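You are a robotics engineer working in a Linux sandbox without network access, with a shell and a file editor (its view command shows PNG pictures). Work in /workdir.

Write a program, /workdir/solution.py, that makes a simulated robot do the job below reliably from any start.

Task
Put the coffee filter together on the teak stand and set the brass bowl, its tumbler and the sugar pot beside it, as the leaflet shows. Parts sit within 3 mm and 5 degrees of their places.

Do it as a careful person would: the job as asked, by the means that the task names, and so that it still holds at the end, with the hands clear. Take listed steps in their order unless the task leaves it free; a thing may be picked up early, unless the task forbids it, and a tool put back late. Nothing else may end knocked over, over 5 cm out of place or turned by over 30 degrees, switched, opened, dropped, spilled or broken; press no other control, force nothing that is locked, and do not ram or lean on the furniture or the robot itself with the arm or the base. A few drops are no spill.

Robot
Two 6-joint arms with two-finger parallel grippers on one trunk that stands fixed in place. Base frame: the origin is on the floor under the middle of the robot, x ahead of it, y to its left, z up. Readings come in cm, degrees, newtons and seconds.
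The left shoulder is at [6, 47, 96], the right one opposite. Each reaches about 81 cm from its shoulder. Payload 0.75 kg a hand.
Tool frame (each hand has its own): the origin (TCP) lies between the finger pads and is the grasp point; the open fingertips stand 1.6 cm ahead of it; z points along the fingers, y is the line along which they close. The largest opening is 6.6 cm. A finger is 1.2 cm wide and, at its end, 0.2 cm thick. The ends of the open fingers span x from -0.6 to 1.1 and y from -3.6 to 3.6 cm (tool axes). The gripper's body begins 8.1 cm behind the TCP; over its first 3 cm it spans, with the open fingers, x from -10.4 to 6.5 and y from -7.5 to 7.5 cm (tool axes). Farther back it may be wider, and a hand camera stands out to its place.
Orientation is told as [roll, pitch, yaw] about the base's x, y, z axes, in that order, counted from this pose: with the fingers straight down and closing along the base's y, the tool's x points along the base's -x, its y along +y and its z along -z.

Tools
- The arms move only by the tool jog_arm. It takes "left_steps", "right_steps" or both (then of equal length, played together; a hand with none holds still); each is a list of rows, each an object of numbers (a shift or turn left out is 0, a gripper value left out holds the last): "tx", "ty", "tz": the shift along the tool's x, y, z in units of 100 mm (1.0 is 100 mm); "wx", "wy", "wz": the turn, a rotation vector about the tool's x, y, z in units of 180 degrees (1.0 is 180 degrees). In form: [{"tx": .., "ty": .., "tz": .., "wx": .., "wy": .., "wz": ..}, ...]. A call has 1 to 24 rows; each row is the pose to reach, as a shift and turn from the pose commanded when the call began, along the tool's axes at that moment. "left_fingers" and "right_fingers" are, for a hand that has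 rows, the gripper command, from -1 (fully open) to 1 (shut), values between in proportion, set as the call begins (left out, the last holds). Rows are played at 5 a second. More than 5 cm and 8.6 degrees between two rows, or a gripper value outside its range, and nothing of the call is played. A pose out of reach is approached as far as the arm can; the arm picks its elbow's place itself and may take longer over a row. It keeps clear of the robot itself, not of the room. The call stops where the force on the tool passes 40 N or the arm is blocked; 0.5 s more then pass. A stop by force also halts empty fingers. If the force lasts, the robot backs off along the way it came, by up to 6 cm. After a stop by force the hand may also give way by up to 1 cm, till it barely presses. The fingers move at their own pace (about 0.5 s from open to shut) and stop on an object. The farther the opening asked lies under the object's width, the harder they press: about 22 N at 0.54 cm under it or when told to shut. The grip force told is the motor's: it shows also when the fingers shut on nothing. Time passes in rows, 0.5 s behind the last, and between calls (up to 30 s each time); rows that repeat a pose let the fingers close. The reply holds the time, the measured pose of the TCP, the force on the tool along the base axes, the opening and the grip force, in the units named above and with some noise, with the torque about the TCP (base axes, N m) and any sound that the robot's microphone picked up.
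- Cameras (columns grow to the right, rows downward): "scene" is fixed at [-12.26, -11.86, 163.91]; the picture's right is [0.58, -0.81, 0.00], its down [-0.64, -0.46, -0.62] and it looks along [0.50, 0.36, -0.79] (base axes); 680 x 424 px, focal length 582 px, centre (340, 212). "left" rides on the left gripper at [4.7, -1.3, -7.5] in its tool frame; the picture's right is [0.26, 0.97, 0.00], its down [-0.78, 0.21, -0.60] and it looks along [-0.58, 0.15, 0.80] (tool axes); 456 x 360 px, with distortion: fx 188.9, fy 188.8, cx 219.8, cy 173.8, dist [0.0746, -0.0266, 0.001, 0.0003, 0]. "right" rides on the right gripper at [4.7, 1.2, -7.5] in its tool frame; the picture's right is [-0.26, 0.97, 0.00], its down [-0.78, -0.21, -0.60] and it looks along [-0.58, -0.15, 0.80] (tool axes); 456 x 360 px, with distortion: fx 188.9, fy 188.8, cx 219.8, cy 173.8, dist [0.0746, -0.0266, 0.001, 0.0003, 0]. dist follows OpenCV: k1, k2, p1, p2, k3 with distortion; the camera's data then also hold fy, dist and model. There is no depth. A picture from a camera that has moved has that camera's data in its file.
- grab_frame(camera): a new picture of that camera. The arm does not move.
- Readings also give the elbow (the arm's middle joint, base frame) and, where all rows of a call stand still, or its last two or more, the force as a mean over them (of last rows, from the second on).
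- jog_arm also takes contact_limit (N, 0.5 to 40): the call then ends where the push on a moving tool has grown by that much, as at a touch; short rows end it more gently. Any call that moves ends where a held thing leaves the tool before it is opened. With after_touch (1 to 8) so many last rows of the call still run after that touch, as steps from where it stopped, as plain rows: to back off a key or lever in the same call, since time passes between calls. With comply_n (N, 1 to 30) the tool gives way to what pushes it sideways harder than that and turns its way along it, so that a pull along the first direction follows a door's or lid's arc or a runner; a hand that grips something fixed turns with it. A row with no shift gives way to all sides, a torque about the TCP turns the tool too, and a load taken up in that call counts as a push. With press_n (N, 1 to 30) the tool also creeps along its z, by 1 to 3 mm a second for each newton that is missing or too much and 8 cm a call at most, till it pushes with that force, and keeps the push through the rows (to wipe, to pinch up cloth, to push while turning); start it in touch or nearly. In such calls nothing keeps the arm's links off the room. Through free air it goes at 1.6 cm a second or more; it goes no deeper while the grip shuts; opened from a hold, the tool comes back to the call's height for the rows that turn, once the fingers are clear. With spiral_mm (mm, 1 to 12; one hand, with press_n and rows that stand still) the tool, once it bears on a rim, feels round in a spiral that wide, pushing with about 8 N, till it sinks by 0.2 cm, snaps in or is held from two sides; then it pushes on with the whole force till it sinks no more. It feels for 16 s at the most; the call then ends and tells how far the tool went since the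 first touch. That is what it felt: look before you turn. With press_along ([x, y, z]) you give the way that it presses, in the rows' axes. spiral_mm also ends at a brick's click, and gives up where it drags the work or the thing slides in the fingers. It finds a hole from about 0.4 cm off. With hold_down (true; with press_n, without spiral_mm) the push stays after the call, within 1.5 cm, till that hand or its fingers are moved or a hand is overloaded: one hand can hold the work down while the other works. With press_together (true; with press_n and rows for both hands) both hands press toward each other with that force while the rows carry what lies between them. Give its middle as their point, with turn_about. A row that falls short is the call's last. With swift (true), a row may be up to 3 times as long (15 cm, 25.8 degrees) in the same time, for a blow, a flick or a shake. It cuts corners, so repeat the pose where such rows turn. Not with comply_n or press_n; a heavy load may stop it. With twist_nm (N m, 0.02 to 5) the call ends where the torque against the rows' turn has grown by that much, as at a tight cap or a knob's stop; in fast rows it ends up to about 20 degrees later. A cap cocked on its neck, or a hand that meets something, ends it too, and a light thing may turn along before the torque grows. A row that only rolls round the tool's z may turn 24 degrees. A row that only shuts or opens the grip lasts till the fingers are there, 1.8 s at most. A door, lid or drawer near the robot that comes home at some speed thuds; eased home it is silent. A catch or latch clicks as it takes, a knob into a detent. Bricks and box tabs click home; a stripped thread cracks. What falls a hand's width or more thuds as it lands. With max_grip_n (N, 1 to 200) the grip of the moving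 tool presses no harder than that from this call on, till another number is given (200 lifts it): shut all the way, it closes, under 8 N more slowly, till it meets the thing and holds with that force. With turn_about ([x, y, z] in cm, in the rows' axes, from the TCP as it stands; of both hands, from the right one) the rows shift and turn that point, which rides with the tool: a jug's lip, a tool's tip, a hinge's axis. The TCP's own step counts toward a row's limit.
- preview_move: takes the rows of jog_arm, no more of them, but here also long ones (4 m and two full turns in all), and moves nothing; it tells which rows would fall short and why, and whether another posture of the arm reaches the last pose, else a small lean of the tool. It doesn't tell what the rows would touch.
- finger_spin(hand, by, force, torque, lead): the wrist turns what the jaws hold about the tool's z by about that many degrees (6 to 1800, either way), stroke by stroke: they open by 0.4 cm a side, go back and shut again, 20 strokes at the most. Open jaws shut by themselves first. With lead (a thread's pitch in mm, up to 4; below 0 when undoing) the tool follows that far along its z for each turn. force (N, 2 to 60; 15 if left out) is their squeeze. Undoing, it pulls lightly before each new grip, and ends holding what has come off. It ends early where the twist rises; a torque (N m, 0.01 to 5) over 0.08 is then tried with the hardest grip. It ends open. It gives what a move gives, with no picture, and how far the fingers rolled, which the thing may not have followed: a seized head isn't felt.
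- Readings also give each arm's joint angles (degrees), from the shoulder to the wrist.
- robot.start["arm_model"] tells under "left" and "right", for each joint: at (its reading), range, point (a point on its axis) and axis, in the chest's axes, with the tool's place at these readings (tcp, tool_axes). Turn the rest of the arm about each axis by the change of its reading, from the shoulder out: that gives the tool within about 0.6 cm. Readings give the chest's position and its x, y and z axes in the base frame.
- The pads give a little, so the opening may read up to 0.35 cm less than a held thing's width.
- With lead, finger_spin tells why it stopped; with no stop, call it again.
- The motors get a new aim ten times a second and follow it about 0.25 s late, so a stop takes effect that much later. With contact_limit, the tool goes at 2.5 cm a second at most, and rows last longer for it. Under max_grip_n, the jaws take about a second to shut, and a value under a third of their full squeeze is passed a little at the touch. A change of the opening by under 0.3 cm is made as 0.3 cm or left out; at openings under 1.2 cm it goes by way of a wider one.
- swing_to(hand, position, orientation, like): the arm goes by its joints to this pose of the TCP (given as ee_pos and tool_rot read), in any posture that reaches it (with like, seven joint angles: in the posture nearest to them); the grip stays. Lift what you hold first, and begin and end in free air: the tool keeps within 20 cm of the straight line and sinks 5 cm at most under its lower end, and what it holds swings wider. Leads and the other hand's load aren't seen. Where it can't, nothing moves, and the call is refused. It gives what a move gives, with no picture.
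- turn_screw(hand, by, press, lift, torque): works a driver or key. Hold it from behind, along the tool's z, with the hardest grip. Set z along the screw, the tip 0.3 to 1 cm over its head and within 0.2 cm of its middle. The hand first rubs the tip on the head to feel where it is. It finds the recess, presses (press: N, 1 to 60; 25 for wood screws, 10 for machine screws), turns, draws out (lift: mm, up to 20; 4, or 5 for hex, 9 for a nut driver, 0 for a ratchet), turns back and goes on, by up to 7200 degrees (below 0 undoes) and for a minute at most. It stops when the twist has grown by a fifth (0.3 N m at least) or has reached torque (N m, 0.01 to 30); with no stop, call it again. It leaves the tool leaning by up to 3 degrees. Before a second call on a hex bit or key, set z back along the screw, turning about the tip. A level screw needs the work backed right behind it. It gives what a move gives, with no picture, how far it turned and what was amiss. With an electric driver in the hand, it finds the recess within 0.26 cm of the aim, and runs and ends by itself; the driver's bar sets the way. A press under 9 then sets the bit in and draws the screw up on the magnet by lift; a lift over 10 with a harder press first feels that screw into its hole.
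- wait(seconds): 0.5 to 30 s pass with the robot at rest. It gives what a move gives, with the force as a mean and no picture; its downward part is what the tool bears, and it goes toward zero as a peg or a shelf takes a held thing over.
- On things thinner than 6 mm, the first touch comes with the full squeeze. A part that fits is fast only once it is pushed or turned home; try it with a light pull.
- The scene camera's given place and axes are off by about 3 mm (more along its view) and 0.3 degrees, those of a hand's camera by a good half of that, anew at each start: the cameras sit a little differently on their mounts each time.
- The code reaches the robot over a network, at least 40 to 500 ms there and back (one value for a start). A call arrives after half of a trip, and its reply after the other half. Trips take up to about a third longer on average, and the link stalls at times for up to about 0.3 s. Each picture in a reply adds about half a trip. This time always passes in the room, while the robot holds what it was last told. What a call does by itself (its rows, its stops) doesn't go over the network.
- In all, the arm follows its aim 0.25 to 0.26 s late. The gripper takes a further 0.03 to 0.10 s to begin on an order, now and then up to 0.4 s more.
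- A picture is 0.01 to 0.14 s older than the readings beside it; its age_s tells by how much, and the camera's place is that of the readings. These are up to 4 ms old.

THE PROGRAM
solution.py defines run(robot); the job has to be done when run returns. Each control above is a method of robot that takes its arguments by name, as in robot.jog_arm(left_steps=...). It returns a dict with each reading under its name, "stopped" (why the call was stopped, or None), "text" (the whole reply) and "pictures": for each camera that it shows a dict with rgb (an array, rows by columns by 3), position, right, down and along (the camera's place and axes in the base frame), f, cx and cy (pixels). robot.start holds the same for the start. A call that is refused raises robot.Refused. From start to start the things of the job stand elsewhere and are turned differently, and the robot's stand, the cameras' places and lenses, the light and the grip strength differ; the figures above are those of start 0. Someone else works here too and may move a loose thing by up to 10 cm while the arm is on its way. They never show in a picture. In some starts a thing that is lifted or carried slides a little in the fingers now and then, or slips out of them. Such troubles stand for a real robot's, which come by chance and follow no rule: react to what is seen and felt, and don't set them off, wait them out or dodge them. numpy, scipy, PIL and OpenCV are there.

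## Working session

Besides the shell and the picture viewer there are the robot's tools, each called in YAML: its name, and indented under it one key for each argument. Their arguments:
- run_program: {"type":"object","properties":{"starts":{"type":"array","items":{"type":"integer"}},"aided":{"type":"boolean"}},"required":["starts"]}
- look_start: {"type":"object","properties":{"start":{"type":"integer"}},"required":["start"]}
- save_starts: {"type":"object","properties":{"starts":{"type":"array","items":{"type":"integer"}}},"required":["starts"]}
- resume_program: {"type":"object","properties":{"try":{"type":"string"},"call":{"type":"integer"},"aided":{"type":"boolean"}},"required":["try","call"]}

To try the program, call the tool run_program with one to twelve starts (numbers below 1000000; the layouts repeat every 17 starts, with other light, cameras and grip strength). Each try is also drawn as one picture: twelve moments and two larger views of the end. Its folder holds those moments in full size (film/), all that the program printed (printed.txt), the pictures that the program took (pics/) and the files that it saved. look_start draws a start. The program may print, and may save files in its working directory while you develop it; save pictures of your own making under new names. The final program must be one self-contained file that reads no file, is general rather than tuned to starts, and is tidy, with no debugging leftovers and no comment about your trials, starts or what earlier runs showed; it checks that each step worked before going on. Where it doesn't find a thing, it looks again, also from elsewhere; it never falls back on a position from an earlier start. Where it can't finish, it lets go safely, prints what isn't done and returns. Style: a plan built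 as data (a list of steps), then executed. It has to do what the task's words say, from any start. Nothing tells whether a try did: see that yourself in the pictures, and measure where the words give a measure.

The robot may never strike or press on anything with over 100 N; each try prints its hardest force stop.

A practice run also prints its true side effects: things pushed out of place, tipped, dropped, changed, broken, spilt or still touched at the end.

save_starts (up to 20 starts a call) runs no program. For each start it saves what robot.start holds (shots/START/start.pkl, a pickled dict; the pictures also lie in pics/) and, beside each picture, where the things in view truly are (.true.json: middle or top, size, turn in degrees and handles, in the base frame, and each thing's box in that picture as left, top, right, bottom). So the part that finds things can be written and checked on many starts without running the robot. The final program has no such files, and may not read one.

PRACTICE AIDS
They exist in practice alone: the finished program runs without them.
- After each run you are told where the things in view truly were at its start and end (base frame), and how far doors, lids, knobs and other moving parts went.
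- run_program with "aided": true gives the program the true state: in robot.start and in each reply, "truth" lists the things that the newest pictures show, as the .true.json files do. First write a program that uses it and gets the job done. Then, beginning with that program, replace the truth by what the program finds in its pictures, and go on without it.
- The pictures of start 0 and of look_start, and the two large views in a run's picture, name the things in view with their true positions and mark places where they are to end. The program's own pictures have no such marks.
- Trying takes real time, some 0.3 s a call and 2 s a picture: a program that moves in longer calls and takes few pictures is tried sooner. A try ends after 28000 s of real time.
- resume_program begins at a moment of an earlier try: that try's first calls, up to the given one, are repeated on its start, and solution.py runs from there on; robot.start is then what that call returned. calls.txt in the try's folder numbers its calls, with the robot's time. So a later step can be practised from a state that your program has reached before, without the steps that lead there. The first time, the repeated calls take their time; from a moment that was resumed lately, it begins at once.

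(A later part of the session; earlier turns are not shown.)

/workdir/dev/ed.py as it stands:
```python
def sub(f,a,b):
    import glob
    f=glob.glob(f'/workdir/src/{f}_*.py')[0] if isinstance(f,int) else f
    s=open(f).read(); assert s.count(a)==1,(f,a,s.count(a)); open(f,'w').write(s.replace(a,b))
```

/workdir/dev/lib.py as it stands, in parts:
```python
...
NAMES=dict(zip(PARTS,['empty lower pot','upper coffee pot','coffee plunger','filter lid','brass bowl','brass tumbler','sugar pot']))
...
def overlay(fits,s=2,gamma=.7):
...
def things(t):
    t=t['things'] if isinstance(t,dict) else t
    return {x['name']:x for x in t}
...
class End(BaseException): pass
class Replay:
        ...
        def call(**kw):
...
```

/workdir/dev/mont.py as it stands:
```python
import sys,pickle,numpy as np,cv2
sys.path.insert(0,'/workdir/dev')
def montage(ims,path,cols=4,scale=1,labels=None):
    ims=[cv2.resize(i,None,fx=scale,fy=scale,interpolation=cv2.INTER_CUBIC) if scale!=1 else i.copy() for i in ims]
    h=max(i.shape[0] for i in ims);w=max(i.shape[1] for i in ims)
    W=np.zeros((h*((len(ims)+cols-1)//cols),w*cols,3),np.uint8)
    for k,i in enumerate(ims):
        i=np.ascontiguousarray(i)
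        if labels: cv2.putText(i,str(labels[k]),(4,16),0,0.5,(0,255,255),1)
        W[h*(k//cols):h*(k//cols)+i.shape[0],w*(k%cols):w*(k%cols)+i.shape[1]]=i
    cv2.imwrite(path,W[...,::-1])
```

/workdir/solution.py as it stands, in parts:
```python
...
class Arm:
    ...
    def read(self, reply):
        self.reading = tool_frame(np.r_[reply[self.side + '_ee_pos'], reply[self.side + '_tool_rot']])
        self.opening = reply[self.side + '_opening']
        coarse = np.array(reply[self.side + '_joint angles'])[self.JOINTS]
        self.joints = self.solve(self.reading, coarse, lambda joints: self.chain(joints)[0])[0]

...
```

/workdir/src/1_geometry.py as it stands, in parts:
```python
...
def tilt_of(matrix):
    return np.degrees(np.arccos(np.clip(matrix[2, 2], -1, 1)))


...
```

```bash
cd /workdir && cat dev/build.sh dev/logger.py dev/lib.py dev/bench.py dev/collect.py dev/crop.py dev/ed.py; ls runs | tail -30
```

```text
#!/bin/bash
cd /workdir; cat src/[0-9]*.py "$@" > solution.py; python -c "import ast;ast.parse(open('solution.py').read())"

import pickle as _pk, traceback as _tb
class _Log:
    def __init__(s, robot):
        s._r=robot; s.start=robot.start; s.Refused=robot.Refused; s.calls=[]
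    def __getattr__(s, name):
        def call(**kw):
            try: r=getattr(s._r,name)(**kw)
            except s.Refused as e:
                s.calls.append((name,kw,{'refused':str(e)})); raise
            k=dict(r); k['pictures']={c:{a:b for a,b in p.items() if a!='rgb'} for c,p in r.get('pictures',{}).items()}
            s.calls.append((name,kw,k)); return r
        return call
_run=run
_notes=[]
def note(*items): _notes.append(' '.join(str(np.round(i,2) if isinstance(i,(float,np.ndarray)) else i) for i in items))
np.set_printoptions(suppress=True,linewidth=200)
def run(robot):
    log=_Log(robot)
    try: _run(log)
    except Exception: print(_tb.format_exc())
    finally: open('notes.txt','w').write('\n'.join(_notes)); _pk.dump(dict(start=robot.start,calls=log.calls),open('log.pkl','wb'))
import glob,pickle,sys,json
sys.path.insert(0,'/workdir/dev')
from mont import montage
for f in sorted(glob.glob('/workdir/src/[0-9]*.py')): exec(compile(open(f).read(),f,'exec'))
PARTS=[st.part for st in PLAN]
NAMES=dict(zip(PARTS,['empty lower pot','upper coffee pot','coffee plunger','filter lid','brass bowl','brass tumbler','sugar pot']))
np.set_printoptions(precision=2,suppress=True,linewidth=200)
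_solve=EdgeFit.solve
def _keep(self,values,cov):
    out=_solve(self,values,cov); self.v0,self.c0,self.out=values,cov,out; return out
EdgeFit.solve=_keep
def overlay(fits,s=2,gamma=.7):
    fits=list(fits.values()) if isinstance(fits,dict) else [fits]; p=fits[0].picture
    im=cv2.resize(((p.rgb/255.)**gamma*255*(0.6+0.4*p.clear.min(-1)[...,None])).astype('uint8'),None,fx=s,fy=s,interpolation=cv2.INTER_CUBIC)
    for fit in fits:
        root=np.zeros((len(fit.v0),1)); fit.linearise(fit.out[0],root)
        if not len(fit.at): continue
        fit.refine(1.5,np.zeros(1))
        for u,k in zip(fit.at,fit.support):
            cv2.circle(im,tuple(((u+0.5)*s-0.5).round().astype(int)),1,(0,255,0) if k>0 else (255,0,255),-1)
    return im
def things(t):
    t=t['things'] if isinstance(t,dict) else t
    return {x['name']:x for x in t}
def load(run):
    d=run if run.startswith('/') else glob.glob(f'/workdir/runs/{run}')[0]
    D=pickle.load(open(d+'/log.pkl','rb')); D['dir']=d
    return D
def pic_data(D,i):
    name,kw,r=D['calls'][i]; c=kw['camera']; p=dict(r['pictures'][c]); k=sum(x[0]=='grab_frame' for x in D['calls'][:i]); p['rgb']=cv2.imread(sorted(glob.glob(D['dir']+'/pics/*.png'),key=lambda f:int(f.split('/')[-1].split('_')[0]))[3+k])[...,::-1].copy(); return p
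class End(BaseException): pass
class Replay:
    class Refused(Exception): pass
    def __init__(s,run): s.D=load(run); s.start=s.D['start']; s.i=0
    def __getattr__(s,name):
        def call(**kw):
            if s.i>=len(s.D['calls']): raise End('log ends')
            n,k,r=s.D['calls'][s.i]
            if n!=name: raise End(f'diverged at {s.i}: {n} vs {name}')
            r=dict(r)
            if n=='grab_frame': r['pictures']={k['camera']:pic_data(s.D,s.i)}
            s.i+=1
            if 'refused' in r: raise s.Refused(r['refused'])
            return r
        return call
from lib import *
import copy
NAMES=dict(zip(PARTS,['empty lower pot','upper coffee pot','coffee plunger','filter lid','brass bowl','brass tumbler','sugar pot']))
BY={p.name:p for p in PARTS}
class Fake:
    def __init__(s,start): s.start=start
    def grab_frame(s,camera): return {'pictures':{camera:s.pic}}
def cases(pattern='*'):
    for f in sorted(glob.glob(f'/workdir/dev/cases/{pattern}.pkl')):
        st,C=pickle.load(open(f,'rb')); w=Workplace(Fake(st))
        for c in C:
            c['w']=w; yield c
def setup(c):
    w=c['w']; arm=w.arms[c['side']=='right']; w.robot.pic=c['rgb']
    arm.joints=arm.last_seen=c['joints']; arm.opening=c['opening']; arm.mount_known=True; arm.errors=c['errors']
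    pic=w.snap(arm); arm.errors,arm.covariance=c['errors'],c['cov']; pic.pose=arm.camera(arm.errors)
    w.stand=Body(STAND,c['stand'],w.CREEP); w.bodies={BY[n]:Body(BY[n],p,s) for n,p,s in c['all']}
    arm.held=None
    if c['held']:
        p=BY[c['held'][0]]; arm.held=Body(p,c['held'][1],p.grip.play,p.grip.contact)
    bodies=[arm.held if arm.held and n==arm.held.shape.name else w.bodies[BY[n]] for n,_,_ in c['bodies']]
    return w,arm,pic,bodies
def centre(w,arm,b,tool=None,pose=None):
    pose=b.pose if pose is None else pose
    P=(arm.tool() if tool is None else tool)@pose if b is arm.held else pose
    return carry(inverse(w.stand.pose)@P,np.array([[0,0,b.shape.height/2]]))[0],P
def true(c,b):
    T=things(c['truth']) if c['truth'] else {}
    t=T.get(NAMES[b.shape]); return (None,None) if t is None else (np.array(t['centre'])-c['S']+[0,0,.9],t['tilt'])
def one(c):
    w,arm,pic,bodies=setup(c); rows=[]
    if '-p' in sys.argv:
        rng=np.random.default_rng(c['i'])
        for b in bodies: b.pose=b.moved(rng.normal(size=6)*np.array(b.spread)*1.5)
    fits=w.measure(arm,pic,[b.shape for b in bodies if b is not arm.held]); c['fits']=fits
    for k,b in enumerate(bodies):
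        t,tilt=true(c,b)
        if t is None or fits[b.shape].count<20: continue
        e,P=centre(w,arm,b); kind='held' if b is arm.held else 'seat' if arm.held else 'table' if t[2]-b.shape.height/2<.3 else 'placed'
        rows.append((b.shape.name,kind,c['run'],c['i'],e-t,tilt_of(P),tilt,fits[b.shape].match,fits[STAND].match,fits[STAND].count))
    return rows
def _job(k): return one(CS[k])
if __name__=='__main__':
    import multiprocessing as mp
    cv2.setNumThreads(1)
    args=[a for a in sys.argv[1:] if a[0]!='-']
    CS=[c for c in cases(args[1] if len(args)>1 else '*') if c['bodies'] and (not args or args[0] in c['bodies'][0][0]+'*')]
    rows=sum(mp.Pool(2).map(_job,range(len(CS))),[])
    for p in PARTS:
        for kind in ('table','held','seat','placed'):
            R=[r for r in rows if r[:2]==(p.name,kind) and (r[9]>=40 or '-a' in sys.argv)]
            if not R: continue
            E=np.array([r[4] for r in R]); print(p.name[-9:].ljust(9),kind.ljust(6),len(R),'mean',np.median(E,0),'sd',E.std(0),'max %.2f'%length(E).max(),'tilt %.1f'%np.sqrt(np.mean([(r[5]-r[6])**2 for r in R])),'match %.2f %.2f'%(np.mean([r[7] for r in R]),np.min([r[7] for r in R])))
    if '-v' in sys.argv:
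        for r in rows:
            if length(r[4])>.3 or abs(r[5]-r[6])>2 or r[7]<.4: print(r[0],r[1],r[2],r[3],r[4],'tilt %.1f/%d match %.2f stand %.2f/%d'%r[5:])
"""python collect.py run... : records every measure() call of the runs (with their own code) into cases/RUN.pkl"""
import sys,os,pickle,glob,numpy as np
sys.path.insert(0,'/workdir/dev')
import lib
os.makedirs('/workdir/dev/cases',exist_ok=True)
for run in sys.argv[1:]:
    run=os.path.basename(run)
    if os.path.exists(f'/workdir/dev/cases/{run}.pkl'): continue
    R=lib.Replay(run); ns={'__name__':'x'}; src=open(R.D['dir']+'/solution.py').read().split('import pickle as _pk')[0]
    exec(src,ns); ns['note']=lambda *a:None; ns['print']=lambda *a:None; W=ns['Workplace']; _m=W.measure; out=[]
    def measure(self,arm,picture,bodies=(),*a,**k):
        r=R.D['calls'][R.i-1][2]
        pack=lambda b:(b.shape.name,b.pose.copy(),b.spread.copy())
        c=dict(run=run,i=R.i,side=arm.side,errors=arm.errors.copy(),cov=arm.covariance.copy(),joints=arm.joints.copy(),opening=arm.opening,
               stand=self.stand.pose.copy(),all=[pack(b) for b in self.bodies.values()],held=pack(arm.held) if arm.held else None,
               bodies=[pack(b) for b in bodies],truth=r.get('truth'))
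        fit=_m(self,arm,picture,bodies,*a,**k); c['after']=[pack(b) for b in bodies]; out.append(c); return fit
    W.measure=measure
    try: ns['run'](R)
    except BaseException as e: print(run,repr(e)[:80])
    S=lib.things(R.start['truth'])['teak coffee stand']['centre'] if R.start.get('truth') else None
    for c in out: c['rgb']=lib.pic_data(R.D,c['i']-1); c['S']=S
    start={k:v for k,v in R.start.items()}
    pickle.dump((start,out),open(f'/workdir/dev/cases/{run}.pkl','wb')); print(run,len(out))
"""python crop.py run  call:x0,y0,x1,y1 ... -> pics/crop.png"""
from lib import *
D=load(sys.argv[1]); ims=[]; labels=[]
for a in sys.argv[2:]:
    i,_,b=a.partition(':'); im=pic_data(D,int(i)-1)['rgb']
    if b:
        x0,y0,x1,y1=map(int,b.split(',')); im=im[y0:y1,x0:x1]
    s=min(600/im.shape[1],480/im.shape[0])
    im=cv2.resize(((im/255.)**.6*255).astype('uint8'),None,fx=s,fy=s,interpolation=cv2.INTER_CUBIC)
    o=np.zeros((480,600,3),'uint8'); o[:im.shape[0],:im.shape[1]]=im; ims.append(o); labels.append(i)
montage(ims,'/workdir/pics/crop.png',cols=3 if len(ims)>4 else 2,labels=labels)
def sub(f,a,b):
    import glob
    f=glob.glob(f'/workdir/src/{f}_*.py')[0] if isinstance(f,int) else f
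    s=open(f).read(); assert s.count(a)==1,(f,a,s.count(a)); open(f,'w').write(s.replace(a,b))
002_start1
003_start0
004_start0
005_start0
006_start0
007_start11
007_start14
007_start4
007_start8
008_start1
008_start11
008_start16
008_start23
008_start3
008_start5
008_start8
008_start9
009_start4
010_start0
010_start4
011_start0
011_start11
011_start6
011_start8
012_start7
013_start4
```

```bash
cd /workdir && python - <<'E'
import sys; sys.path.insert(0,'dev')
from ed import sub
sub(8,"""        return (abs(off[2]) < 0.28 and tilt_of(pose) < 3.5
""","""        return (abs(off[2]) < max(0.28, 0.12 * step.depth) and tilt_of(pose) < 3.5
""")
E
dev/build.sh dev/logger.py
```

```text
(no output)
```

run_program:
  starts: [6,7,11]
  aided: true

```text
start 6: the program ran to its end; ended at 665 s after 324 calls; force stops 0; side effects: none; picture: runs/014_start6/film.png
truly, at the start (base frame, cm): empty lower pot middle [44.5, 20.8, 79.0], turned -90.0 degrees; upper coffee pot middle [34.1, 20.3, 79.6], turned -86.0 degrees; coffee plunger middle [32.4, 11.0, 78.0], turned -99.0 degrees; filter lid middle [31.8, 1.2, 77.3], turned -98.0 degrees; brass bowl middle [45.2, -18.3, 78.0], turned -90.0 degrees; brass tumbler middle [31.7, -8.8, 79.7], turned -87.0 degrees; sugar pot middle [31.2, -20.6, 78.1], turned -76.0 degrees; tomato ketchup bottle flip lid middle [57.5, 5.0, 96.0], turned to -0.0 degrees (shut 0.0, open 150.0); cucumber round middle [35.8, -29.2, 77.5], turned 52.0 degrees; teak coffee stand middle [45.5, 2.3, 76.9], turned -90.0 degrees; tomato round middle [43.2, -33.0, 77.6], turned 134.0 degrees; tomato ketchup bottle middle [57.5, 5.0, 85.8], turned 82.0 degrees; cucumber round middle [35.8, -36.7, 77.5], turned 115.0 degrees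; dial middle [56.0, 18.0, 80.8], turned to 0.0 degrees (shut 0.0, open 355.0); small steel dip bowl middle [56.2, -15.0, 77.8], turned 90.0 degrees; tomato round middle [43.2, -40.5, 77.6], turned 6.0 degrees
truly, at the end (base frame, cm): empty lower pot middle [45.5, 11.8, 80.0], turned -139.0 degrees; upper coffee pot middle [45.5, 11.7, 85.6], turned -134.0 degrees; filter lid middle [45.4, 11.7, 89.6], turned -79.0 degrees; brass bowl middle [45.2, -18.6, 78.0], turned -95.0 degrees; brass tumbler middle [31.7, -8.8, 79.7], turned -87.0 degrees; sugar pot middle [31.2, -20.6, 78.1], turned -76.0 degrees; leaflet middle [39.4, 48.5, 89.3], turned -90.0 degrees; cucumber round middle [35.8, -44.2, 77.5], turned -11.0 degrees; cucumber round middle [35.8, -36.7, 77.5], turned 115.0 degrees; cucumber round middle [35.8, -51.8, 77.5], turned 139.0 degrees; pale wooden board middle [39.5, -40.5, 76.6], turned -90.0 degrees; cucumber round middle [35.8, -29.2, 77.5], turned 52.0 degrees; tomato round middle [43.2, -40.5, 77.6], turned 6.0 degrees; tomato round middle [43.2, -48.0, 77.6], turned -83.0 degrees; tomato round middle [43.2, -33.0, 77.6], turned 134.0 degrees
truly, parts that move: tomato ketchup bottle flip lid turns from 0 (shut) to 150 (open) degrees: -0 at the start, -0 to -0 on the way, -0 at the end; dial turns from 0 (shut) to 355 (open) degrees: 0 at the start, 0 to 0 on the way, 0 at the end; lunch box lid turns from 0 (shut) to 105 (open) degrees: -0 at the start, -0 to -0 on the way, -0 at the end
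Setback: the stand is not where it was
Setback: the stand is not where it was
Setback: the stand is not where it was
Setback: the stand is not where it was
Setback: the stand is not where it was
Setback: the stand is not where it was
Not done: brass bowl, brass tumbler, sugar pot

start 7: the program ran to its end; ended at 683 s after 361 calls; force stops 0; side effects: none; picture: runs/014_start7/film.png
truly, at the start (base frame, cm): empty lower pot middle [43.3, 22.5, 79.0], turned -170.0 degrees; upper coffee pot middle [34.0, 20.8, 79.6], turned -90.0 degrees; coffee plunger middle [33.0, 13.3, 78.0], turned -4.0 degrees; filter lid middle [33.6, 3.7, 77.3], turned -83.0 degrees; brass bowl middle [45.7, -18.2, 78.0], turned -93.0 degrees; brass tumbler middle [34.5, -7.3, 79.7], turned -82.0 degrees; sugar pot middle [32.7, -15.9, 78.1], turned 88.0 degrees; cucumber round middle [35.8, -29.3, 77.5], turned 52.0 degrees; tomato ketchup bottle flip lid middle [57.5, 5.0, 96.0], turned to -0.0 degrees (shut 0.0, open 150.0); teak coffee stand middle [45.5, 2.3, 76.9], turned -90.0 degrees; tomato round middle [43.2, -33.0, 77.6], turned 134.0 degrees; small steel dip bowl middle [56.2, -15.0, 77.8], turned 90.0 degrees; cucumber round middle [35.8, -36.8, 77.5], turned 115.0 degrees; tomato ketchup bottle middle [57.5, 5.0, 85.8], turned 82.0 degrees; dial middle [56.0, 18.0, 80.8], turned to 0.0 degrees (shut 0.0, open 355.0); tiny steel salt bowl middle [59.8, -4.5, 77.4], turned 90.0 degrees
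truly, at the end (base frame, cm): empty lower pot middle [45.4, 11.9, 80.0], turned 154.0 degrees; upper coffee pot middle [45.3, 11.9, 85.6], turned -138.0 degrees; filter lid middle [45.2, 11.9, 89.6], turned -77.0 degrees; brass bowl middle [45.7, -18.5, 78.0], turned -96.0 degrees; brass tumbler middle [34.5, -7.3, 79.7], turned -82.0 degrees; sugar pot middle [32.7, -15.9, 78.1], turned 88.0 degrees; leaflet middle [39.4, 48.5, 89.3], turned -90.0 degrees; cucumber round middle [35.8, -44.2, 77.5], turned -11.0 degrees; cucumber round middle [35.8, -36.8, 77.5], turned 115.0 degrees; cucumber round middle [35.8, -51.8, 77.5], turned 139.0 degrees; pale wooden board middle [39.5, -40.5, 76.6], turned -90.0 degrees; cucumber round middle [35.8, -29.3, 77.5], turned 52.0 degrees; tomato round middle [43.2, -40.5, 77.6], turned 6.0 degrees; tomato round middle [43.2, -48.0, 77.6], turned -83.0 degrees; tomato round middle [43.2, -33.0, 77.6], turned 134.0 degrees
truly, parts that move: tomato ketchup bottle flip lid turns from 0 (shut) to 150 (open) degrees: -0 at the start, -0 to -0 on the way, -0 at the end; dial turns from 0 (shut) to 355 (open) degrees: 0 at the start, 0 to 0 on the way, 0 at the end; lunch box lid turns from 0 (shut) to 105 (open) degrees: -0 at the start, -0 to -0 on the way, -0 at the end
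Setback: the fingers did not get round the lower pot
Setback: the stand is not where it was
Setback: the stand is not where it was
Setback: the stand is not where it was
Setback: the stand is not where it was
Setback: the stand is not where it was
Setback: the stand is not where it was
Not done: brass bowl, brass tumbler, sugar pot

start 11: the program ran to its end; ended at 722 s after 445 calls; force stops 0; side effects: none; picture: runs/014_start11/film.png
truly, at the start (base frame, cm): empty lower pot middle [54.1, 21.4, 79.0], turned -89.0 degrees; upper coffee pot middle [44.0, 20.8, 79.6], turned -90.0 degrees; coffee plunger middle [42.0, 10.6, 78.0], turned -98.0 degrees; filter lid middle [44.2, 2.6, 77.3], turned -94.0 degrees; brass bowl middle [55.0, -17.7, 78.0], turned -90.0 degrees; brass tumbler middle [44.3, -5.9, 79.7], turned -84.0 degrees; sugar pot middle [45.0, -16.3, 78.1], turned -171.0 degrees; cucumber round middle [45.8, -29.2, 77.5], turned 52.0 degrees; cucumber round middle [45.8, -36.7, 77.5], turned 115.0 degrees; tomato round middle [53.2, -33.0, 77.6], turned 134.0 degrees; teak coffee stand middle [55.5, 2.3, 76.9], turned -90.0 degrees; small steel dip bowl middle [66.2, -15.0, 77.8], turned 90.0 degrees; pale wooden board middle [49.5, -40.5, 76.6], turned -90.0 degrees; tomato round middle [53.2, -40.5, 77.6], turned 6.0 degrees; cucumber round middle [45.8, -44.2, 77.5], turned -11.0 degrees; tomato ketchup bottle flip lid middle [67.5, 5.0, 96.0], turned to -0.0 degrees (shut 0.0, open 150.0)
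truly, at the end (base frame, cm): empty lower pot middle [55.5, 11.5, 80.0], turned -146.0 degrees; upper coffee pot middle [55.4, 11.5, 85.6], turned -131.0 degrees; filter lid middle [55.5, 11.6, 89.6], turned -99.0 degrees; brass bowl middle [55.5, 1.9, 79.0], turned -92.0 degrees; brass tumbler middle [55.5, 2.0, 81.1], turned -51.0 degrees; sugar pot middle [55.6, -7.9, 79.1], turned 169.0 degrees; leaflet middle [49.4, 48.5, 89.3], turned -90.0 degrees; cucumber round middle [45.8, -44.2, 77.5], turned -11.0 degrees; cucumber round middle [45.8, -36.7, 77.5], turned 115.0 degrees; cucumber round middle [45.8, -51.7, 77.5], turned 139.0 degrees; cucumber round middle [45.8, -29.2, 77.5], turned 52.0 degrees; pale wooden board middle [49.5, -40.5, 76.6], turned -90.0 degrees; tomato round middle [53.2, -40.5, 77.6], turned 6.0 degrees; tomato round middle [53.2, -47.9, 77.6], turned -83.0 degrees; tomato round middle [53.2, -33.0, 77.6], turned 134.0 degrees
truly, parts that move: tomato ketchup bottle flip lid turns from 0 (shut) to 150 (open) degrees: -0 at the start, -0 to -0 on the way, -0 at the end; dial turns from 0 (shut) to 355 (open) degrees: 0 at the start, 0 to 0 on the way, 0 at the end; lunch box lid turns from 0 (shut) to 105 (open) degrees: -0 at the start, -0 to -0 on the way, -0 at the end
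Setback: the brass bowl cannot be set down as it is held
Setback: the sugar pot is no longer in its place
Setback: the sugar pot is no longer in its place
Setback: the sugar pot is no longer in its place
Setback: the sugar pot is no longer in its place
Setback: the sugar pot is no longer in its place
Setback: the sugar pot is no longer in its place
Not done: sugar pot
```

```bash
cd /workdir && cat runs/014_start6/notes.txt | cut -c1-170 | head -70; echo; echo ------; cat runs/014_start7/notes.txt | cut -c1-170 | head -24
```

```text
survey 4 []
grasp lower pot 1.57 left [ 44.5   22.18  80.74   0.   -30.    46.92]
sight lower pot teak  0.00/0 lower 0.68/146 [44.3  21.57 76.  ]
sight lower pot teak  0.00/0 lower 0.74/155 [44.3  21.55 76.  ]
at grasp 0.07
load lower 0.71/175 teak  0.46/17 [44.09 21.87 77.7 ] 0.61 [2.51 0.08 4.03] 5.7
load lower 0.72/175 teak  0.64/78 [45.81 12.73 80.21] 0.09 [2.5  0.06 4.04] 5.7
load lower 0.74/175 teak  0.67/87 [45.62 12.83 78.17] 0.05 [2.5  0.06 4.05] 5.7
load lower 0.64/175 teak  0.57/82 [45.59 12.71 77.01] 0.05 [2.51 0.06 4.03] 5.7
seat 0.05 [0. 0. 0.]
   off [ 0.01 -0.09  0.01] 0.05
approve lower pot teak  0.69/79 lower 0.78/159
   off [ 0.02 -0.12 -0.03] 0.3
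grasp upper pot 1.11 left [ 34.17  21.52  81.92   0.   -25.    47.53]
sight upper pot teak  0.67/35 upper 0.75/144 [34.13 20.99 76.  ]
sight upper pot teak  0.68/44 upper 0.73/144 [34.14 20.98 76.  ]
at grasp 0.06
load upper 0.63/144 teak  0.68/46 [33.98 21.27 77.91] 0.72 [2.63 0.08 5.31] 5.72
load upper 0.72/144 teak  0.69/66 lower 0.67/53 [45.35 12.74 85.35] 0.51 [2.65 0.06 5.29] 5.72
load upper 0.74/144 teak  0.67/70 lower 0.75/36 [45.44 12.79 83.36] 0.21 [2.65 0.06 5.29] 5.72
load upper 0.77/144 teak  0.67/70 lower 0.58/42 [45.63 12.63 81.99] 0.19 [2.65 0.05 5.3 ] 5.72
seat 0.12 [0. 0. 0.]
   off [ 0.11 -0.06 -0.01] 0.19
approve upper pot teak  0.70/57 upper 0.76/144
   off [ 0.06 -0.05 -0.14] 0.03
grasp plunger 0.47 left [ 32.14  11.99  79.96   0.   -15.    -3.36]
sight plunger teak  0.72/119 plung 0.70/82 [32.48 11.82 75.99]
sight plunger teak  0.68/121 plung 0.68/82 [32.52 11.8  75.99]
at grasp 0.05
load plung 0.79/69 teak  0.00/0 [32.47 11.89 78.05] 0.33 [1.11 0.05 3.8 ] 1.24
load plung 0.77/69 teak  0.75/190 upper 0.83/65 [45.35 12.67 91.94] 0.64 [1.18 0.03 3.75] 1.24
load plung 0.81/69 teak  0.74/180 upper 0.83/68 [45.67 12.58 89.66] 0.41 [1.16 0.03 3.75] 1.24
load plung 0.79/34 teak  0.68/173 upper 0.60/58 [45.75 12.56 85.01] 0.41 [1.11 0.06 3.8 ] 1.24
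seat 0.04 [0. 0. 0.]
   off [ 0.18 -0.09  0.01] 0.41
approve plunger teak  0.73/191 plung 0.59/50
   off [ 0.08 -0.07  0.05] 0.58
grasp lid 0.45 left [ 31.65   2.    79.33   0.   -15.    -0.27]
sight lid teak  0.78/169 lid 0.78/115 [31.88  2.06 76.  ]
sight lid teak  0.72/171 lid 0.81/113 [31.88  2.06 76.  ]
at grasp 0.09
load lid 0.80/85 teak  0.68/25 [31.97  2.04 77.87] 0.38 [0.91 0.06 3.31] 1.64
load lid 0.81/85 teak  0.76/49 upper 0.71/32 [45.63 12.41 91.82] 0.48 [0.92 0.05 3.27] 1.62
load lid 0.77/85 teak  0.74/52 upper 0.00/0 [45.62 12.57 89.57] 0.23 [0.91 0.05 3.27] 1.62
load lid 0.77/83 teak  0.72/63 upper 0.21/84 [45.61 12.49 88.18] 0.23 [0.91 0.06 3.26] 1.62
seat 0.05 [0. 0. 0.]
   off [ 0.02 -0.07 -0.07] 0.23
approve lid teak  0.74/52 lid 0.73/98
   off [-0.01 -0.05 -0.07] 0.13
grasp brass bowl 0.47 right [ 44.33 -21.44  79.62  20.     0.   -23.51]
sight brass bowl teak  0.62/53 brass 0.74/186 [ 45.3  -17.4   76.01]
sight brass bowl teak  0.62/54 brass 0.75/174 [ 45.28 -17.42  76.02]
at grasp 0.11
load brass 0.55/112 teak  0.50/30 [ 44.9  -17.7   77.93] 1.61 [0.18 2.46 4.58] 0.58
load brass 0.68/113 teak  0.62/25 [45.62  3.1  80.48] 0.65 [0.19 2.49 4.65] 0.58
load brass 0.68/112 teak  0.00/0 [45.51  3.25 78.13] 0.27 [0.19 2.49 4.66] 0.58
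SETBACK the stand is not where it was
inspect brass bowl -0.07922458
survey 4 []
grasp brass bowl 0.47 right [ 44.01 -21.45  79.62  20.     0.   -23.28]
sight brass bowl teak  0.56/57 brass 0.74/185 [ 45.07 -17.49  76.01]
sight brass bowl teak  0.59/58 brass 0.72/173 [ 45.03 -17.5   76.01]
at grasp 0.1
load brass 0.58/112 teak  0.50/30 [ 44.91 -17.76  77.94] 1.79 [0.22 2.46 4.56] 0.58
load brass 0.67/113 teak  0.65/26 [45.69  3.07 80.36] 0.7 [0.24 2.51 4.65] 0.58
load brass 0.66/113 teak  0.00/0 [45.61  3.15 78.13] 0.21 [0.24 2.51 4.65] 0.58
SETBACK the stand is not where it was
inspect brass bowl -0.07692366
survey 4 []
grasp brass bowl 0.47 right [ 43.99 -21.78  79.62  20.     0.   -23.59]

------
survey 4 []
grasp lower pot 2.23 left [ 43.17  22.17  80.74   0.   -30.    45.96]
sight lower pot teak  0.00/0 lower 0.57/104 [41.92 20.69 76.  ]
sight lower pot teak  0.02/19 lower 0.64/157 [41.53 20.68 76.01]
at grasp 1.05
SETBACK the fingers did not get round the lower pot
survey 4 []
grasp lower pot 2.33 left [ 41.55  20.81  80.72   0.   -25.    33.31]
sight lower pot teak  0.61/57 lower 0.63/158 [41.21 20.32 75.98]
sight lower pot teak  0.59/60 lower 0.63/165 [41.24 20.34 75.96]
at grasp 0.09
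load lower 0.77/176 teak  0.61/58 [41.23 20.45 77.77] 0.99 [2.01 0.03 4.19] 5.7
load lower 0.69/176 teak  0.66/89 [44.67 12.03 79.95] 0.83 [2.01 0.01 4.2 ] 5.7
load lower 0.74/176 teak  0.64/84 [45.25 11.83 77.96] 0.28 [2.01 0.01 4.2 ] 5.7
load lower 0.66/176 teak  0.58/84 [45.49 11.89 76.99] 0.31 [2.03 0.01 4.2 ] 5.7
seat 0.12 [0. 0. 0.]
   off [-0.01 -0.02 -0.01] 0.31
approve lower pot teak  0.69/96 lower 0.67/175
   off [-0.   -0.06 -0.01] 0.37
grasp upper pot 1.1 left [ 33.51  20.52  81.92   0.   -25.    45.72]
sight upper pot teak  0.75/46 upper 0.81/144 [33.9  20.35 76.  ]
sight upper pot teak  0.75/45 upper 0.76/144 [33.91 20.35 76.  ]
at grasp 0.14
load upper 0.65/144 teak  0.75/49 [33.82 20.39 78.  ] 0.4 [2.48 0.03 5.18] 5.71
```

```bash
cd /workdir && cat runs/014_start11/notes.txt | cut -c1-170
```

```text
survey 4 []
grasp lower pot 2.45 left [ 55.48  21.53  80.74   0.   -30.    52.51]
sight lower pot teak  0.00/0 lower 0.69/147 [55.62 21.17 76.  ]
sight lower pot teak  0.00/0 lower 0.72/157 [55.6  21.17 76.  ]
at grasp 0.07
load lower 0.64/176 teak  0.00/0 [55.54 21.21 77.27] 0.66 [2.55 0.04 4.01] 5.63
load lower 0.66/176 teak  0.59/89 [57.06 11.22 80.08] 0.46 [2.56 0.02 4.03] 5.63
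load lower 0.70/176 teak  0.64/90 [57.11 11.38 78.27] 0.07 [2.57 0.01 4.03] 5.63
load lower 0.63/176 teak  0.56/85 [57.18 11.49 76.98] 0.24 [2.57 0.   4.02] 5.63
seat 0.13 [0. 0. 0.]
   off [ 0.11  0.04 -0.02] 0.24
approve lower pot teak  0.67/87 lower 0.80/161
   off [ 0.1  -0.01 -0.03] 0.28
grasp upper pot 1.09 left [ 45.54  20.15  81.92   0.   -25.    35.53]
sight upper pot teak  0.76/51 upper 0.78/144 [45.65 20.35 76.  ]
sight upper pot teak  0.76/50 upper 0.73/144 [45.67 20.35 76.  ]
at grasp 0.06
load upper 0.67/144 teak  0.74/43 [45.71 20.52 77.8 ] 0.97 [2.62 0.08 5.3 ] 5.63
load upper 0.76/144 teak  0.68/68 lower 0.62/49 [57.15 11.28 85.89] 0.53 [2.64 0.05 5.29] 5.63
load upper 0.78/144 teak  0.66/81 lower 0.72/27 [57.02 11.42 83.23] 0.29 [2.64 0.04 5.29] 5.63
load upper 0.78/144 teak  0.66/84 lower 0.52/36 [57.05 11.48 81.98] 0.04 [2.64 0.04 5.3 ] 5.63
seat 0.05 [0. 0. 0.]
   off [ 0.05 -0.05 -0.02] 0.04
approve upper pot teak  0.69/67 upper 0.78/144
   off [ 0.03 -0.05 -0.13] 0.17
grasp plunger 0.51 left [ 43.47   9.99  79.96   0.   -15.    -4.74]
sight plunger teak  0.61/118 plung 0.66/83 [43.64 10.25 76.  ]
sight plunger teak  0.59/119 plung 0.66/83 [43.67 10.23 75.99]
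at grasp 0.06
load plung 0.75/69 teak  0.00/0 [43.65 10.27 77.91] 0.43 [1.13 0.01 3.77] 1.24
load plung 0.74/75 teak  0.74/201 upper 0.79/61 [56.85 11.6  91.23] 0.23 [1.45 0.   4.64] 1.22
load plung 0.68/75 teak  0.75/198 upper 0.78/61 [56.93 11.43 89.67] 0.24 [1.43 0.   4.65] 1.22
load plung 0.67/43 teak  0.72/189 upper 0.61/70 [57.22 11.43 85.07] 0.57 [ 1.47 -0.    4.65] 1.22
seat 0.06 [0. 0. 0.]
   off [0.02 0.06 0.07] 0.57
approve plunger teak  0.75/202 plung 0.60/48
   off [-0.22  0.14  0.26] 2.03
grasp lid 0.5 left [ 45.32   2.    79.33   0.   -15.    -8.84]
sight lid teak  0.69/157 lid 0.76/115 [45.73  2.15 76.01]
sight lid teak  0.61/155 lid 0.81/113 [45.74  2.14 76.01]
at grasp 0.07
load lid 0.79/79 teak  0.00/0 [45.84  2.29 77.93] 0.74 [0.78 0.02 3.21] 1.63
load lid 0.68/79 teak  0.73/156 upper 0.64/45 [57.3  11.32 91.75] 0.62 [0.77 0.   3.11] 1.63
load lid 0.73/78 teak  0.69/168 upper 0.00/0 [57.03 11.42 89.49] 0.2 [0.77 0.   3.08] 1.63
load lid 0.73/76 teak  0.67/161 upper 0.20/80 [57.15 11.42 88.28] 0.02 [ 0.78 -0.    3.09] 1.63
seat 0.18 [0. 0. 0.]
   off [ 0.09 -0.    0.03] 0.02
approve lid teak  0.72/172 lid 0.74/94
   off [0.11 0.04 0.  ] 0.65
grasp brass bowl 0.85 right [ 56.66 -22.38  79.7   20.   -15.   -10.51]
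sight brass bowl teak  0.55/64 brass 0.71/163 [ 56.4  -18.15  75.99]
sight brass bowl teak  0.52/56 brass 0.67/180 [ 56.42 -18.1   75.99]
at grasp 0.22
load brass 0.63/150 teak  0.58/20 [ 56.37 -18.48  78.01] 5.7 [1.17 2.54 4.05] 0.48
SETBACK the brass bowl cannot be set down as it is held
inspect brass bowl -0.15479328
survey 4 []
grasp brass bowl 0.94 right [ 56.94 -23.04  79.7   20.   -15.   -11.25]
sight brass bowl teak  0.60/55 brass 0.73/158 [ 56.59 -18.51  75.99]
sight brass bowl teak  0.43/52 brass 0.68/182 [ 56.58 -18.49  75.99]
at grasp 0.12
load brass 0.64/163 teak  0.61/18 [ 56.83 -18.57  78.18] 5.5 [1.4  2.45 4.38] 0.51
load brass 0.66/160 teak  0.67/105 [56.91  1.48 81.01] 2.11 [1.58 2.41 4.19] 0.48
load brass 0.64/162 teak  0.49/86 [56.63  1.68 77.69] 0.6 [1.6  2.41 4.18] 0.48
load brass 0.67/164 teak  0.47/83 [56.95  1.86 77.08] 0.34 [1.61 2.4  4.18] 0.48
seat 0.24 [0. 0. 0.]
   off [0.04 0.13 0.08] 0.34
approve brass bowl teak  0.62/100 brass 0.67/172
   off [0.02 0.1  0.09] 0.31
grasp brass tumbler 0.85 left [ 46.1   -3.53  83.12 -13.   -20.    -3.59]
sight brass tumbler teak  0.75/183 brass 0.79/176 [45.69 -6.26 76.  ]
sight brass tumbler teak  0.73/120 brass 0.78/162 [45.7  -6.26 76.  ]
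at grasp 0.12
load brass 0.80/105 teak  0.68/37 [46.04 -5.84 77.82] 1.98 [ 2.78 -0.83  6.93] 0.57
load brass 0.77/104 teak  0.70/53 brass 0.69/81 [56.98  2.01 83.38] 0.27 [ 2.78 -0.83  6.94] 0.57
load brass 0.83/82 teak  0.64/71 brass 0.68/102 [56.93  1.94 77.41] 0.38 [ 2.82 -0.88  6.97] 0.57
load brass 0.82/82 teak  0.65/72 brass 0.69/95 [57.19  1.74 77.38] 0.48 [ 2.83 -0.9   6.98] 0.57
seat 0.21 [0. 0. 0.]
   off [ 0.21 -0.07 -0.02] 0.48
load brass 0.82/81 teak  0.65/71 brass 0.70/103 [56.94  1.89 77.54] 0.2 [ 2.82 -0.9   6.96] 0.57
load brass 0.83/81 teak  0.65/71 brass 0.69/103 [57.03  1.78 77.39] 0.2 [ 2.83 -0.9   6.96] 0.57
seat 0.06 [-0.1   0.04  0.  ]
   off [ 0.02 -0.01 -0.01] 0.2
approve brass tumbler teak  0.69/43 brass 0.75/123
   off [ 0.05  0.13 -0.03] 0.24
grasp sugar pot 0.99 right [ 46.93 -17.02  79.2    0.   -20.    -3.6 ]
sight sugar pot teak  0.75/30 sugar 0.72/95 [ 46.39 -16.75  76.  ]
sight sugar pot teak  0.68/19 sugar 0.71/95 [ 46.41 -16.75  76.  ]
at grasp 0.05
load sugar 0.55/96 teak  0.00/0 [ 46.54 -16.96  77.97] 0.53 [ 1.32 -0.3   2.91] 5.01
load sugar 0.50/96 teak  0.70/69 [56.76 -7.72 80.7 ] 0.23 [ 1.33 -0.3   2.9 ] 5.01
load sugar 0.68/96 teak  0.68/60 [56.92 -7.87 78.17] 0.07 [ 1.33 -0.3   2.91] 5.01
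load sugar 0.55/96 teak  0.64/70 [56.83 -7.85 77.04] 0.17 [ 1.3  -0.29  2.93] 5.01
seat 0.1 [0. 0. 0.]
   off [-0.03 -0.    0.04] 0.17
approve sugar pot teak  0.71/72 sugar 0.62/95
   off [-0.01 -0.04 -0.01] 0.2
inspect sugar pot 1.0691583
approve sugar pot teak  0.77/149 sugar 0.59/101
   off [ 0.13 -0.03 -0.49] 5.3
SETBACK the sugar pot is no longer in its place
inspect sugar pot 1.0776229
approve sugar pot teak  0.72/115 sugar 0.59/101
   off [ 0.19 -0.05 -0.51] 5.17
grasp sugar pot 2.39 right [ 56.87  -7.73  79.7    0.   -20.    27.7 ]
sight sugar pot teak  0.71/63 sugar 0.64/95 [56.81 -7.86 76.99]
sight sugar pot teak  0.77/71 sugar 0.65/95 [56.81 -7.9  76.98]
at grasp 0.08
load sugar 0.73/96 teak  0.72/59 [56.76 -7.94 78.55] 0.74 [ 1.32 -0.29  2.95] 5.06
load sugar 0.55/96 teak  0.64/72 [56.87 -7.82 80.28] 0.55 [ 1.32 -0.29  2.96] 5.06
load sugar 0.70/96 teak  0.69/63 [56.89 -7.9  78.38] 0.31 [ 1.32 -0.28  2.97] 5.06
load sugar 0.55/96 teak  0.64/71 [56.77 -8.01 77.04] 0.19 [ 1.29 -0.28  2.99] 5.06
seat 0.16 [0. 0. 0.]
   off [-0.05 -0.01  0.04] 0.19
approve sugar pot teak  0.73/71 sugar 0.60/96
   off [-0.02 -0.06 -0.03] 0.11
inspect sugar pot 1.1348431
approve sugar pot teak  0.76/114 sugar 0.61/101
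   off [ 0.22 -0.06 -0.59] 4.94
SETBACK the sugar pot is no longer in its place
inspect sugar pot 1.1094592
approve sugar pot teak  0.77/147 sugar 0.56/101
   off [ 0.12 -0.05 -0.51] 4.81
grasp sugar pot 2.4 right [ 56.73  -7.86  79.7    0.   -20.    27.68]
sight sugar pot teak  0.73/84 sugar 0.66/95 [56.72 -8.01 76.88]
sight sugar pot teak  0.77/73 sugar 0.65/95 [56.66 -8.08 76.97]
at grasp 0.07
load sugar 0.72/96 teak  0.73/58 [56.6  -8.12 78.59] 0.71 [ 1.29 -0.3   2.95] 5.04
load sugar 0.53/96 teak  0.67/71 [56.71 -8.13 80.27] 0.39 [ 1.29 -0.3   2.96] 5.04
load sugar 0.71/96 teak  0.66/65 [56.76 -8.32 77.94] 0.2 [ 1.29 -0.3   2.97] 5.04
load sugar 0.52/96 teak  0.60/72 [56.76 -8.03 77.02] 0.3 [ 1.26 -0.3   2.99] 5.04
seat 0.2 [0. 0. 0.]
   off [0.02 0.09 0.02] 0.3
approve sugar pot teak  0.74/75 sugar 0.61/96
   off [ 0.02  0.06 -0.01] 0.06
inspect sugar pot 1.1452187
approve sugar pot teak  0.75/112 sugar 0.58/100
   off [ 0.28  0.03 -0.36] 1.57
SETBACK the sugar pot is no longer in its place
inspect sugar pot 1.0940005
approve sugar pot teak  0.77/147 sugar 0.61/100
   off [ 0.19  0.08 -0.56] 4.67
grasp sugar pot 2.54 right [ 56.78  -7.85  79.65   0.   -20.    27.66]
sight sugar pot teak  0.74/85 sugar 0.67/95 [56.69 -8.09 76.93]
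sight sugar pot teak  0.75/71 sugar 0.67/95 [56.72 -8.09 76.94]
at grasp 0.05
load sugar 0.72/96 teak  0.75/59 [56.68 -8.26 78.6 ] 0.9 [ 1.3  -0.26  2.91] 5.06
load sugar 0.55/96 teak  0.64/71 [56.61 -8.15 80.31] 0.57 [ 1.3  -0.26  2.92] 5.06
load sugar 0.70/96 teak  0.69/61 [56.6  -8.19 78.17] 0.29 [ 1.29 -0.26  2.92] 5.06
load sugar 0.57/96 teak  0.59/66 [56.83 -8.04 77.05] 0.46 [ 1.24 -0.27  2.96] 5.06
seat 0.11 [0. 0. 0.]
   off [0.21 0.2  0.05] 0.46
approve sugar pot teak  0.74/73 sugar 0.69/96
   off [ 0.18  0.15 -0.04] 0.13
inspect sugar pot 1.1666063
approve sugar pot teak  0.77/149 sugar 0.59/101
   off [ 0.3   0.17 -0.48] 5.46
SETBACK the sugar pot is no longer in its place
inspect sugar pot 1.155065
approve sugar pot teak  0.75/112 sugar 0.60/101
   off [ 0.29  0.18 -0.42] 5.6
grasp sugar pot 2.05 right [ 56.81  -7.86  79.8    0.   -20.    17.67]
sight sugar pot teak  0.77/78 sugar 0.74/96 [56.81 -8.05 76.97]
sight sugar pot teak  0.73/73 sugar 0.69/95 [56.83 -8.06 76.96]
at grasp 0.12
load sugar 0.68/96 teak  0.68/64 [56.8  -8.34 78.64] 1.04 [ 1.47 -0.27  2.99] 5.01
load sugar 0.58/96 teak  0.66/68 [56.73 -8.37 79.91] 0.26 [ 1.47 -0.27  2.99] 5.01
load sugar 0.72/96 teak  0.71/63 [56.56 -8.32 77.73] 0.58 [ 1.46 -0.27  3.  ] 5.01
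load sugar 0.60/96 teak  0.67/58 [56.9  -8.24 76.99] 0.36 [ 1.46 -0.27  3.01] 5.01
seat 0.03 [0. 0. 0.]
   off [ 0.2  -0.03 -0.01] 0.36
approve sugar pot teak  0.75/76 sugar 0.68/96
   off [ 0.18 -0.05 -0.04] 0.15
inspect sugar pot 1.1282909
approve sugar pot teak  0.75/114 sugar 0.61/100
   off [ 0.43 -0.05 -0.42] 1.68
SETBACK the sugar pot is no longer in its place
inspect sugar pot 1.117106
approve sugar pot teak  0.75/114 sugar 0.61/100
   off [ 0.43 -0.05 -0.41] 1.6
grasp sugar pot 2.08 right [ 57.39  -8.13  79.79   0.   -20.    27.13]
sight sugar pot teak  0.74/81 sugar 0.78/95 [56.83 -8.26 76.94]
sight sugar pot teak  0.73/74 sugar 0.72/96 [56.83 -8.28 76.95]
at grasp 0.1
load sugar 0.62/96 teak  0.70/60 [56.78 -8.38 78.87] 0.73 [ 1.26 -0.3   3.  ] 5.06
load sugar 0.54/96 teak  0.64/70 [56.62 -8.27 80.25] 0.19 [ 1.26 -0.3   3.01] 5.04
load sugar 0.69/96 teak  0.61/73 [56.6  -8.37 77.85] 0.41 [ 1.26 -0.3   3.02] 5.04
load sugar 0.55/96 teak  0.63/70 [56.86 -8.3  77.03] 0.14 [ 1.24 -0.29  3.03] 5.04
seat 0.05 [0. 0. 0.]
   off [0.06 0.01 0.03] 0.14
approve sugar pot teak  0.74/74 sugar 0.66/96
   off [ 0.08 -0.03 -0.04] 0.26
inspect sugar pot 1.1611642
approve sugar pot teak  0.73/112 sugar 0.58/100
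   off [ 0.39 -0.02 -0.49] 1.82
SETBACK the sugar pot is no longer in its place
```

```bash
cd /workdir && cat > dev/rp.py <<'E'
"""python rp.py RUN [-o] [-n] [call[:x0,y0,x1,y1] ...]: replays a run (its own code with -o), prints notes with call numbers (-n), overlays of the measure() at those calls"""
import sys
from lib import *
import lib
args=[a for a in sys.argv[1:] if a[0]!='-']
R=Replay(args[0]); want={int(a.split(':')[0]):a.partition(':')[2] for a in args[1:]}
if '-o' in sys.argv:
    ns={'__name__':'x'}; exec(open(R.D['dir']+'/solution.py').read().split('import pickle as _pk')[0],ns)
    _s=ns['EdgeFit'].solve
    def keep(self,values,cov):
        out=_s(self,values,cov); self.v0,self.c0,self.out=values,cov,out; return out
    ns['EdgeFit'].solve=keep
else: ns=vars(lib)
def note(*items):
    if '-n' in sys.argv: print(R.i,*(np.round(i,2) if isinstance(i,(float,np.ndarray)) else i for i in items))
ns['note']=note
W=ns['Workplace']; _m=W.measure; ims=[]; labels=[]
def measure(self,arm,picture,*a,**k):
    shift=self.shift_stand; pend=[]
    keep=[(b,b.pose) for b in (arm.held,self.stand,*self.bodies.values()) if b]
    fits=_m(self,arm,picture,*a,**k)
    if R.i in want:
        now=[(b,b.pose) for b,_ in keep]
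        for b,p in keep: b.pose=p
        im=overlay(fits,3)
        for b,p in now: b.pose=p
        if want[R.i]:
            x0,y0,x1,y1=(3*int(v) for v in want[R.i].split(',')); im=im[y0:y1,x0:x1]
        s=min(684/im.shape[1],540/im.shape[0]); im=cv2.resize(im,None,fx=s,fy=s,interpolation=cv2.INTER_AREA)
        o=np.zeros((540,684,3),'uint8'); o[:im.shape[0],:im.shape[1]]=im; ims.append(o); labels.append(str(R.i))
        t=R.D['calls'][R.i-1][2].get('truth')
        if t and '-t' in sys.argv: print({k:(v['centre'],v['tilt']) for k,v in things(t).items() if k in NAMES.values() or 'stand' in k})
    if want and R.i>=max(want): raise End('done')
    return fits
W.measure=measure
try: ns['run'](R)
except End as e: print(e)
if ims: montage(ims,'/workdir/pics/rp.png',cols=min(2,len(ims)),labels=labels)
E
cd dev; export OMP_NUM_THREADS=1 OPENBLAS_NUM_THREADS=1; (time python rp.py 014_start7 -n 60) 2>&1 | cut -c1-150 & python rp.py 014_start6 -n 165 | tail -12 | cut -c1-150; wait
```

```text
17 survey 4 []
17 grasp lower pot 2.23 left [ 43.17  22.17  80.74   0.   -30.    45.96]
20 sight lower pot teak  0.00/0 lower 0.57/104 [41.92 20.69 76.  ]
22 sight lower pot teak  0.02/19 lower 0.64/157 [41.53 20.68 76.01]
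28 at grasp 1.05
Setback: the fingers did not get round the lower pot
28 SETBACK the fingers did not get round the lower pot
45 survey 4 []
45 grasp lower pot 2.33 left [ 41.55  20.81  80.72   0.   -25.    33.31]
47 sight lower pot teak  0.61/57 lower 0.63/158 [41.21 20.32 75.98]
50 sight lower pot teak  0.59/60 lower 0.63/165 [41.24 20.34 75.96]
54 at grasp 0.09
57 load lower 0.77/176 teak  0.61/58 [41.23 20.45 77.77] 0.99 [2.01 0.03 4.19] 5.7
59 load lower 0.69/176 teak  0.66/89 [44.67 12.03 79.95] 0.83 [2.01 0.01 4.2 ] 5.7
done

real	0m12.959s
user	0m12.735s
sys	0m0.128s
132 load brass 0.55/112 teak  0.50/30 [ 44.9  -17.7   77.93] 1.61 [0.18 2.46 4.58] 0.58
134 load brass 0.68/113 teak  0.62/25 [45.62  3.1  80.48] 0.65 [0.19 2.49 4.65] 0.58
137 load brass 0.68/112 teak  0.00/0 [45.51  3.25 78.13] 0.27 [0.19 2.49 4.66] 0.58
Setback: the stand is not where it was
137 SETBACK the stand is not where it was
144 inspect brass bowl -0.07922458
155 survey 4 []
155 grasp brass bowl 0.47 right [ 44.01 -21.45  79.62  20.     0.   -23.28]
160 sight brass bowl teak  0.56/57 brass 0.74/185 [ 45.07 -17.49  76.01]
163 sight brass bowl teak  0.59/58 brass 0.72/173 [ 45.03 -17.5   76.01]
166 at grasp 0.1
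done
```

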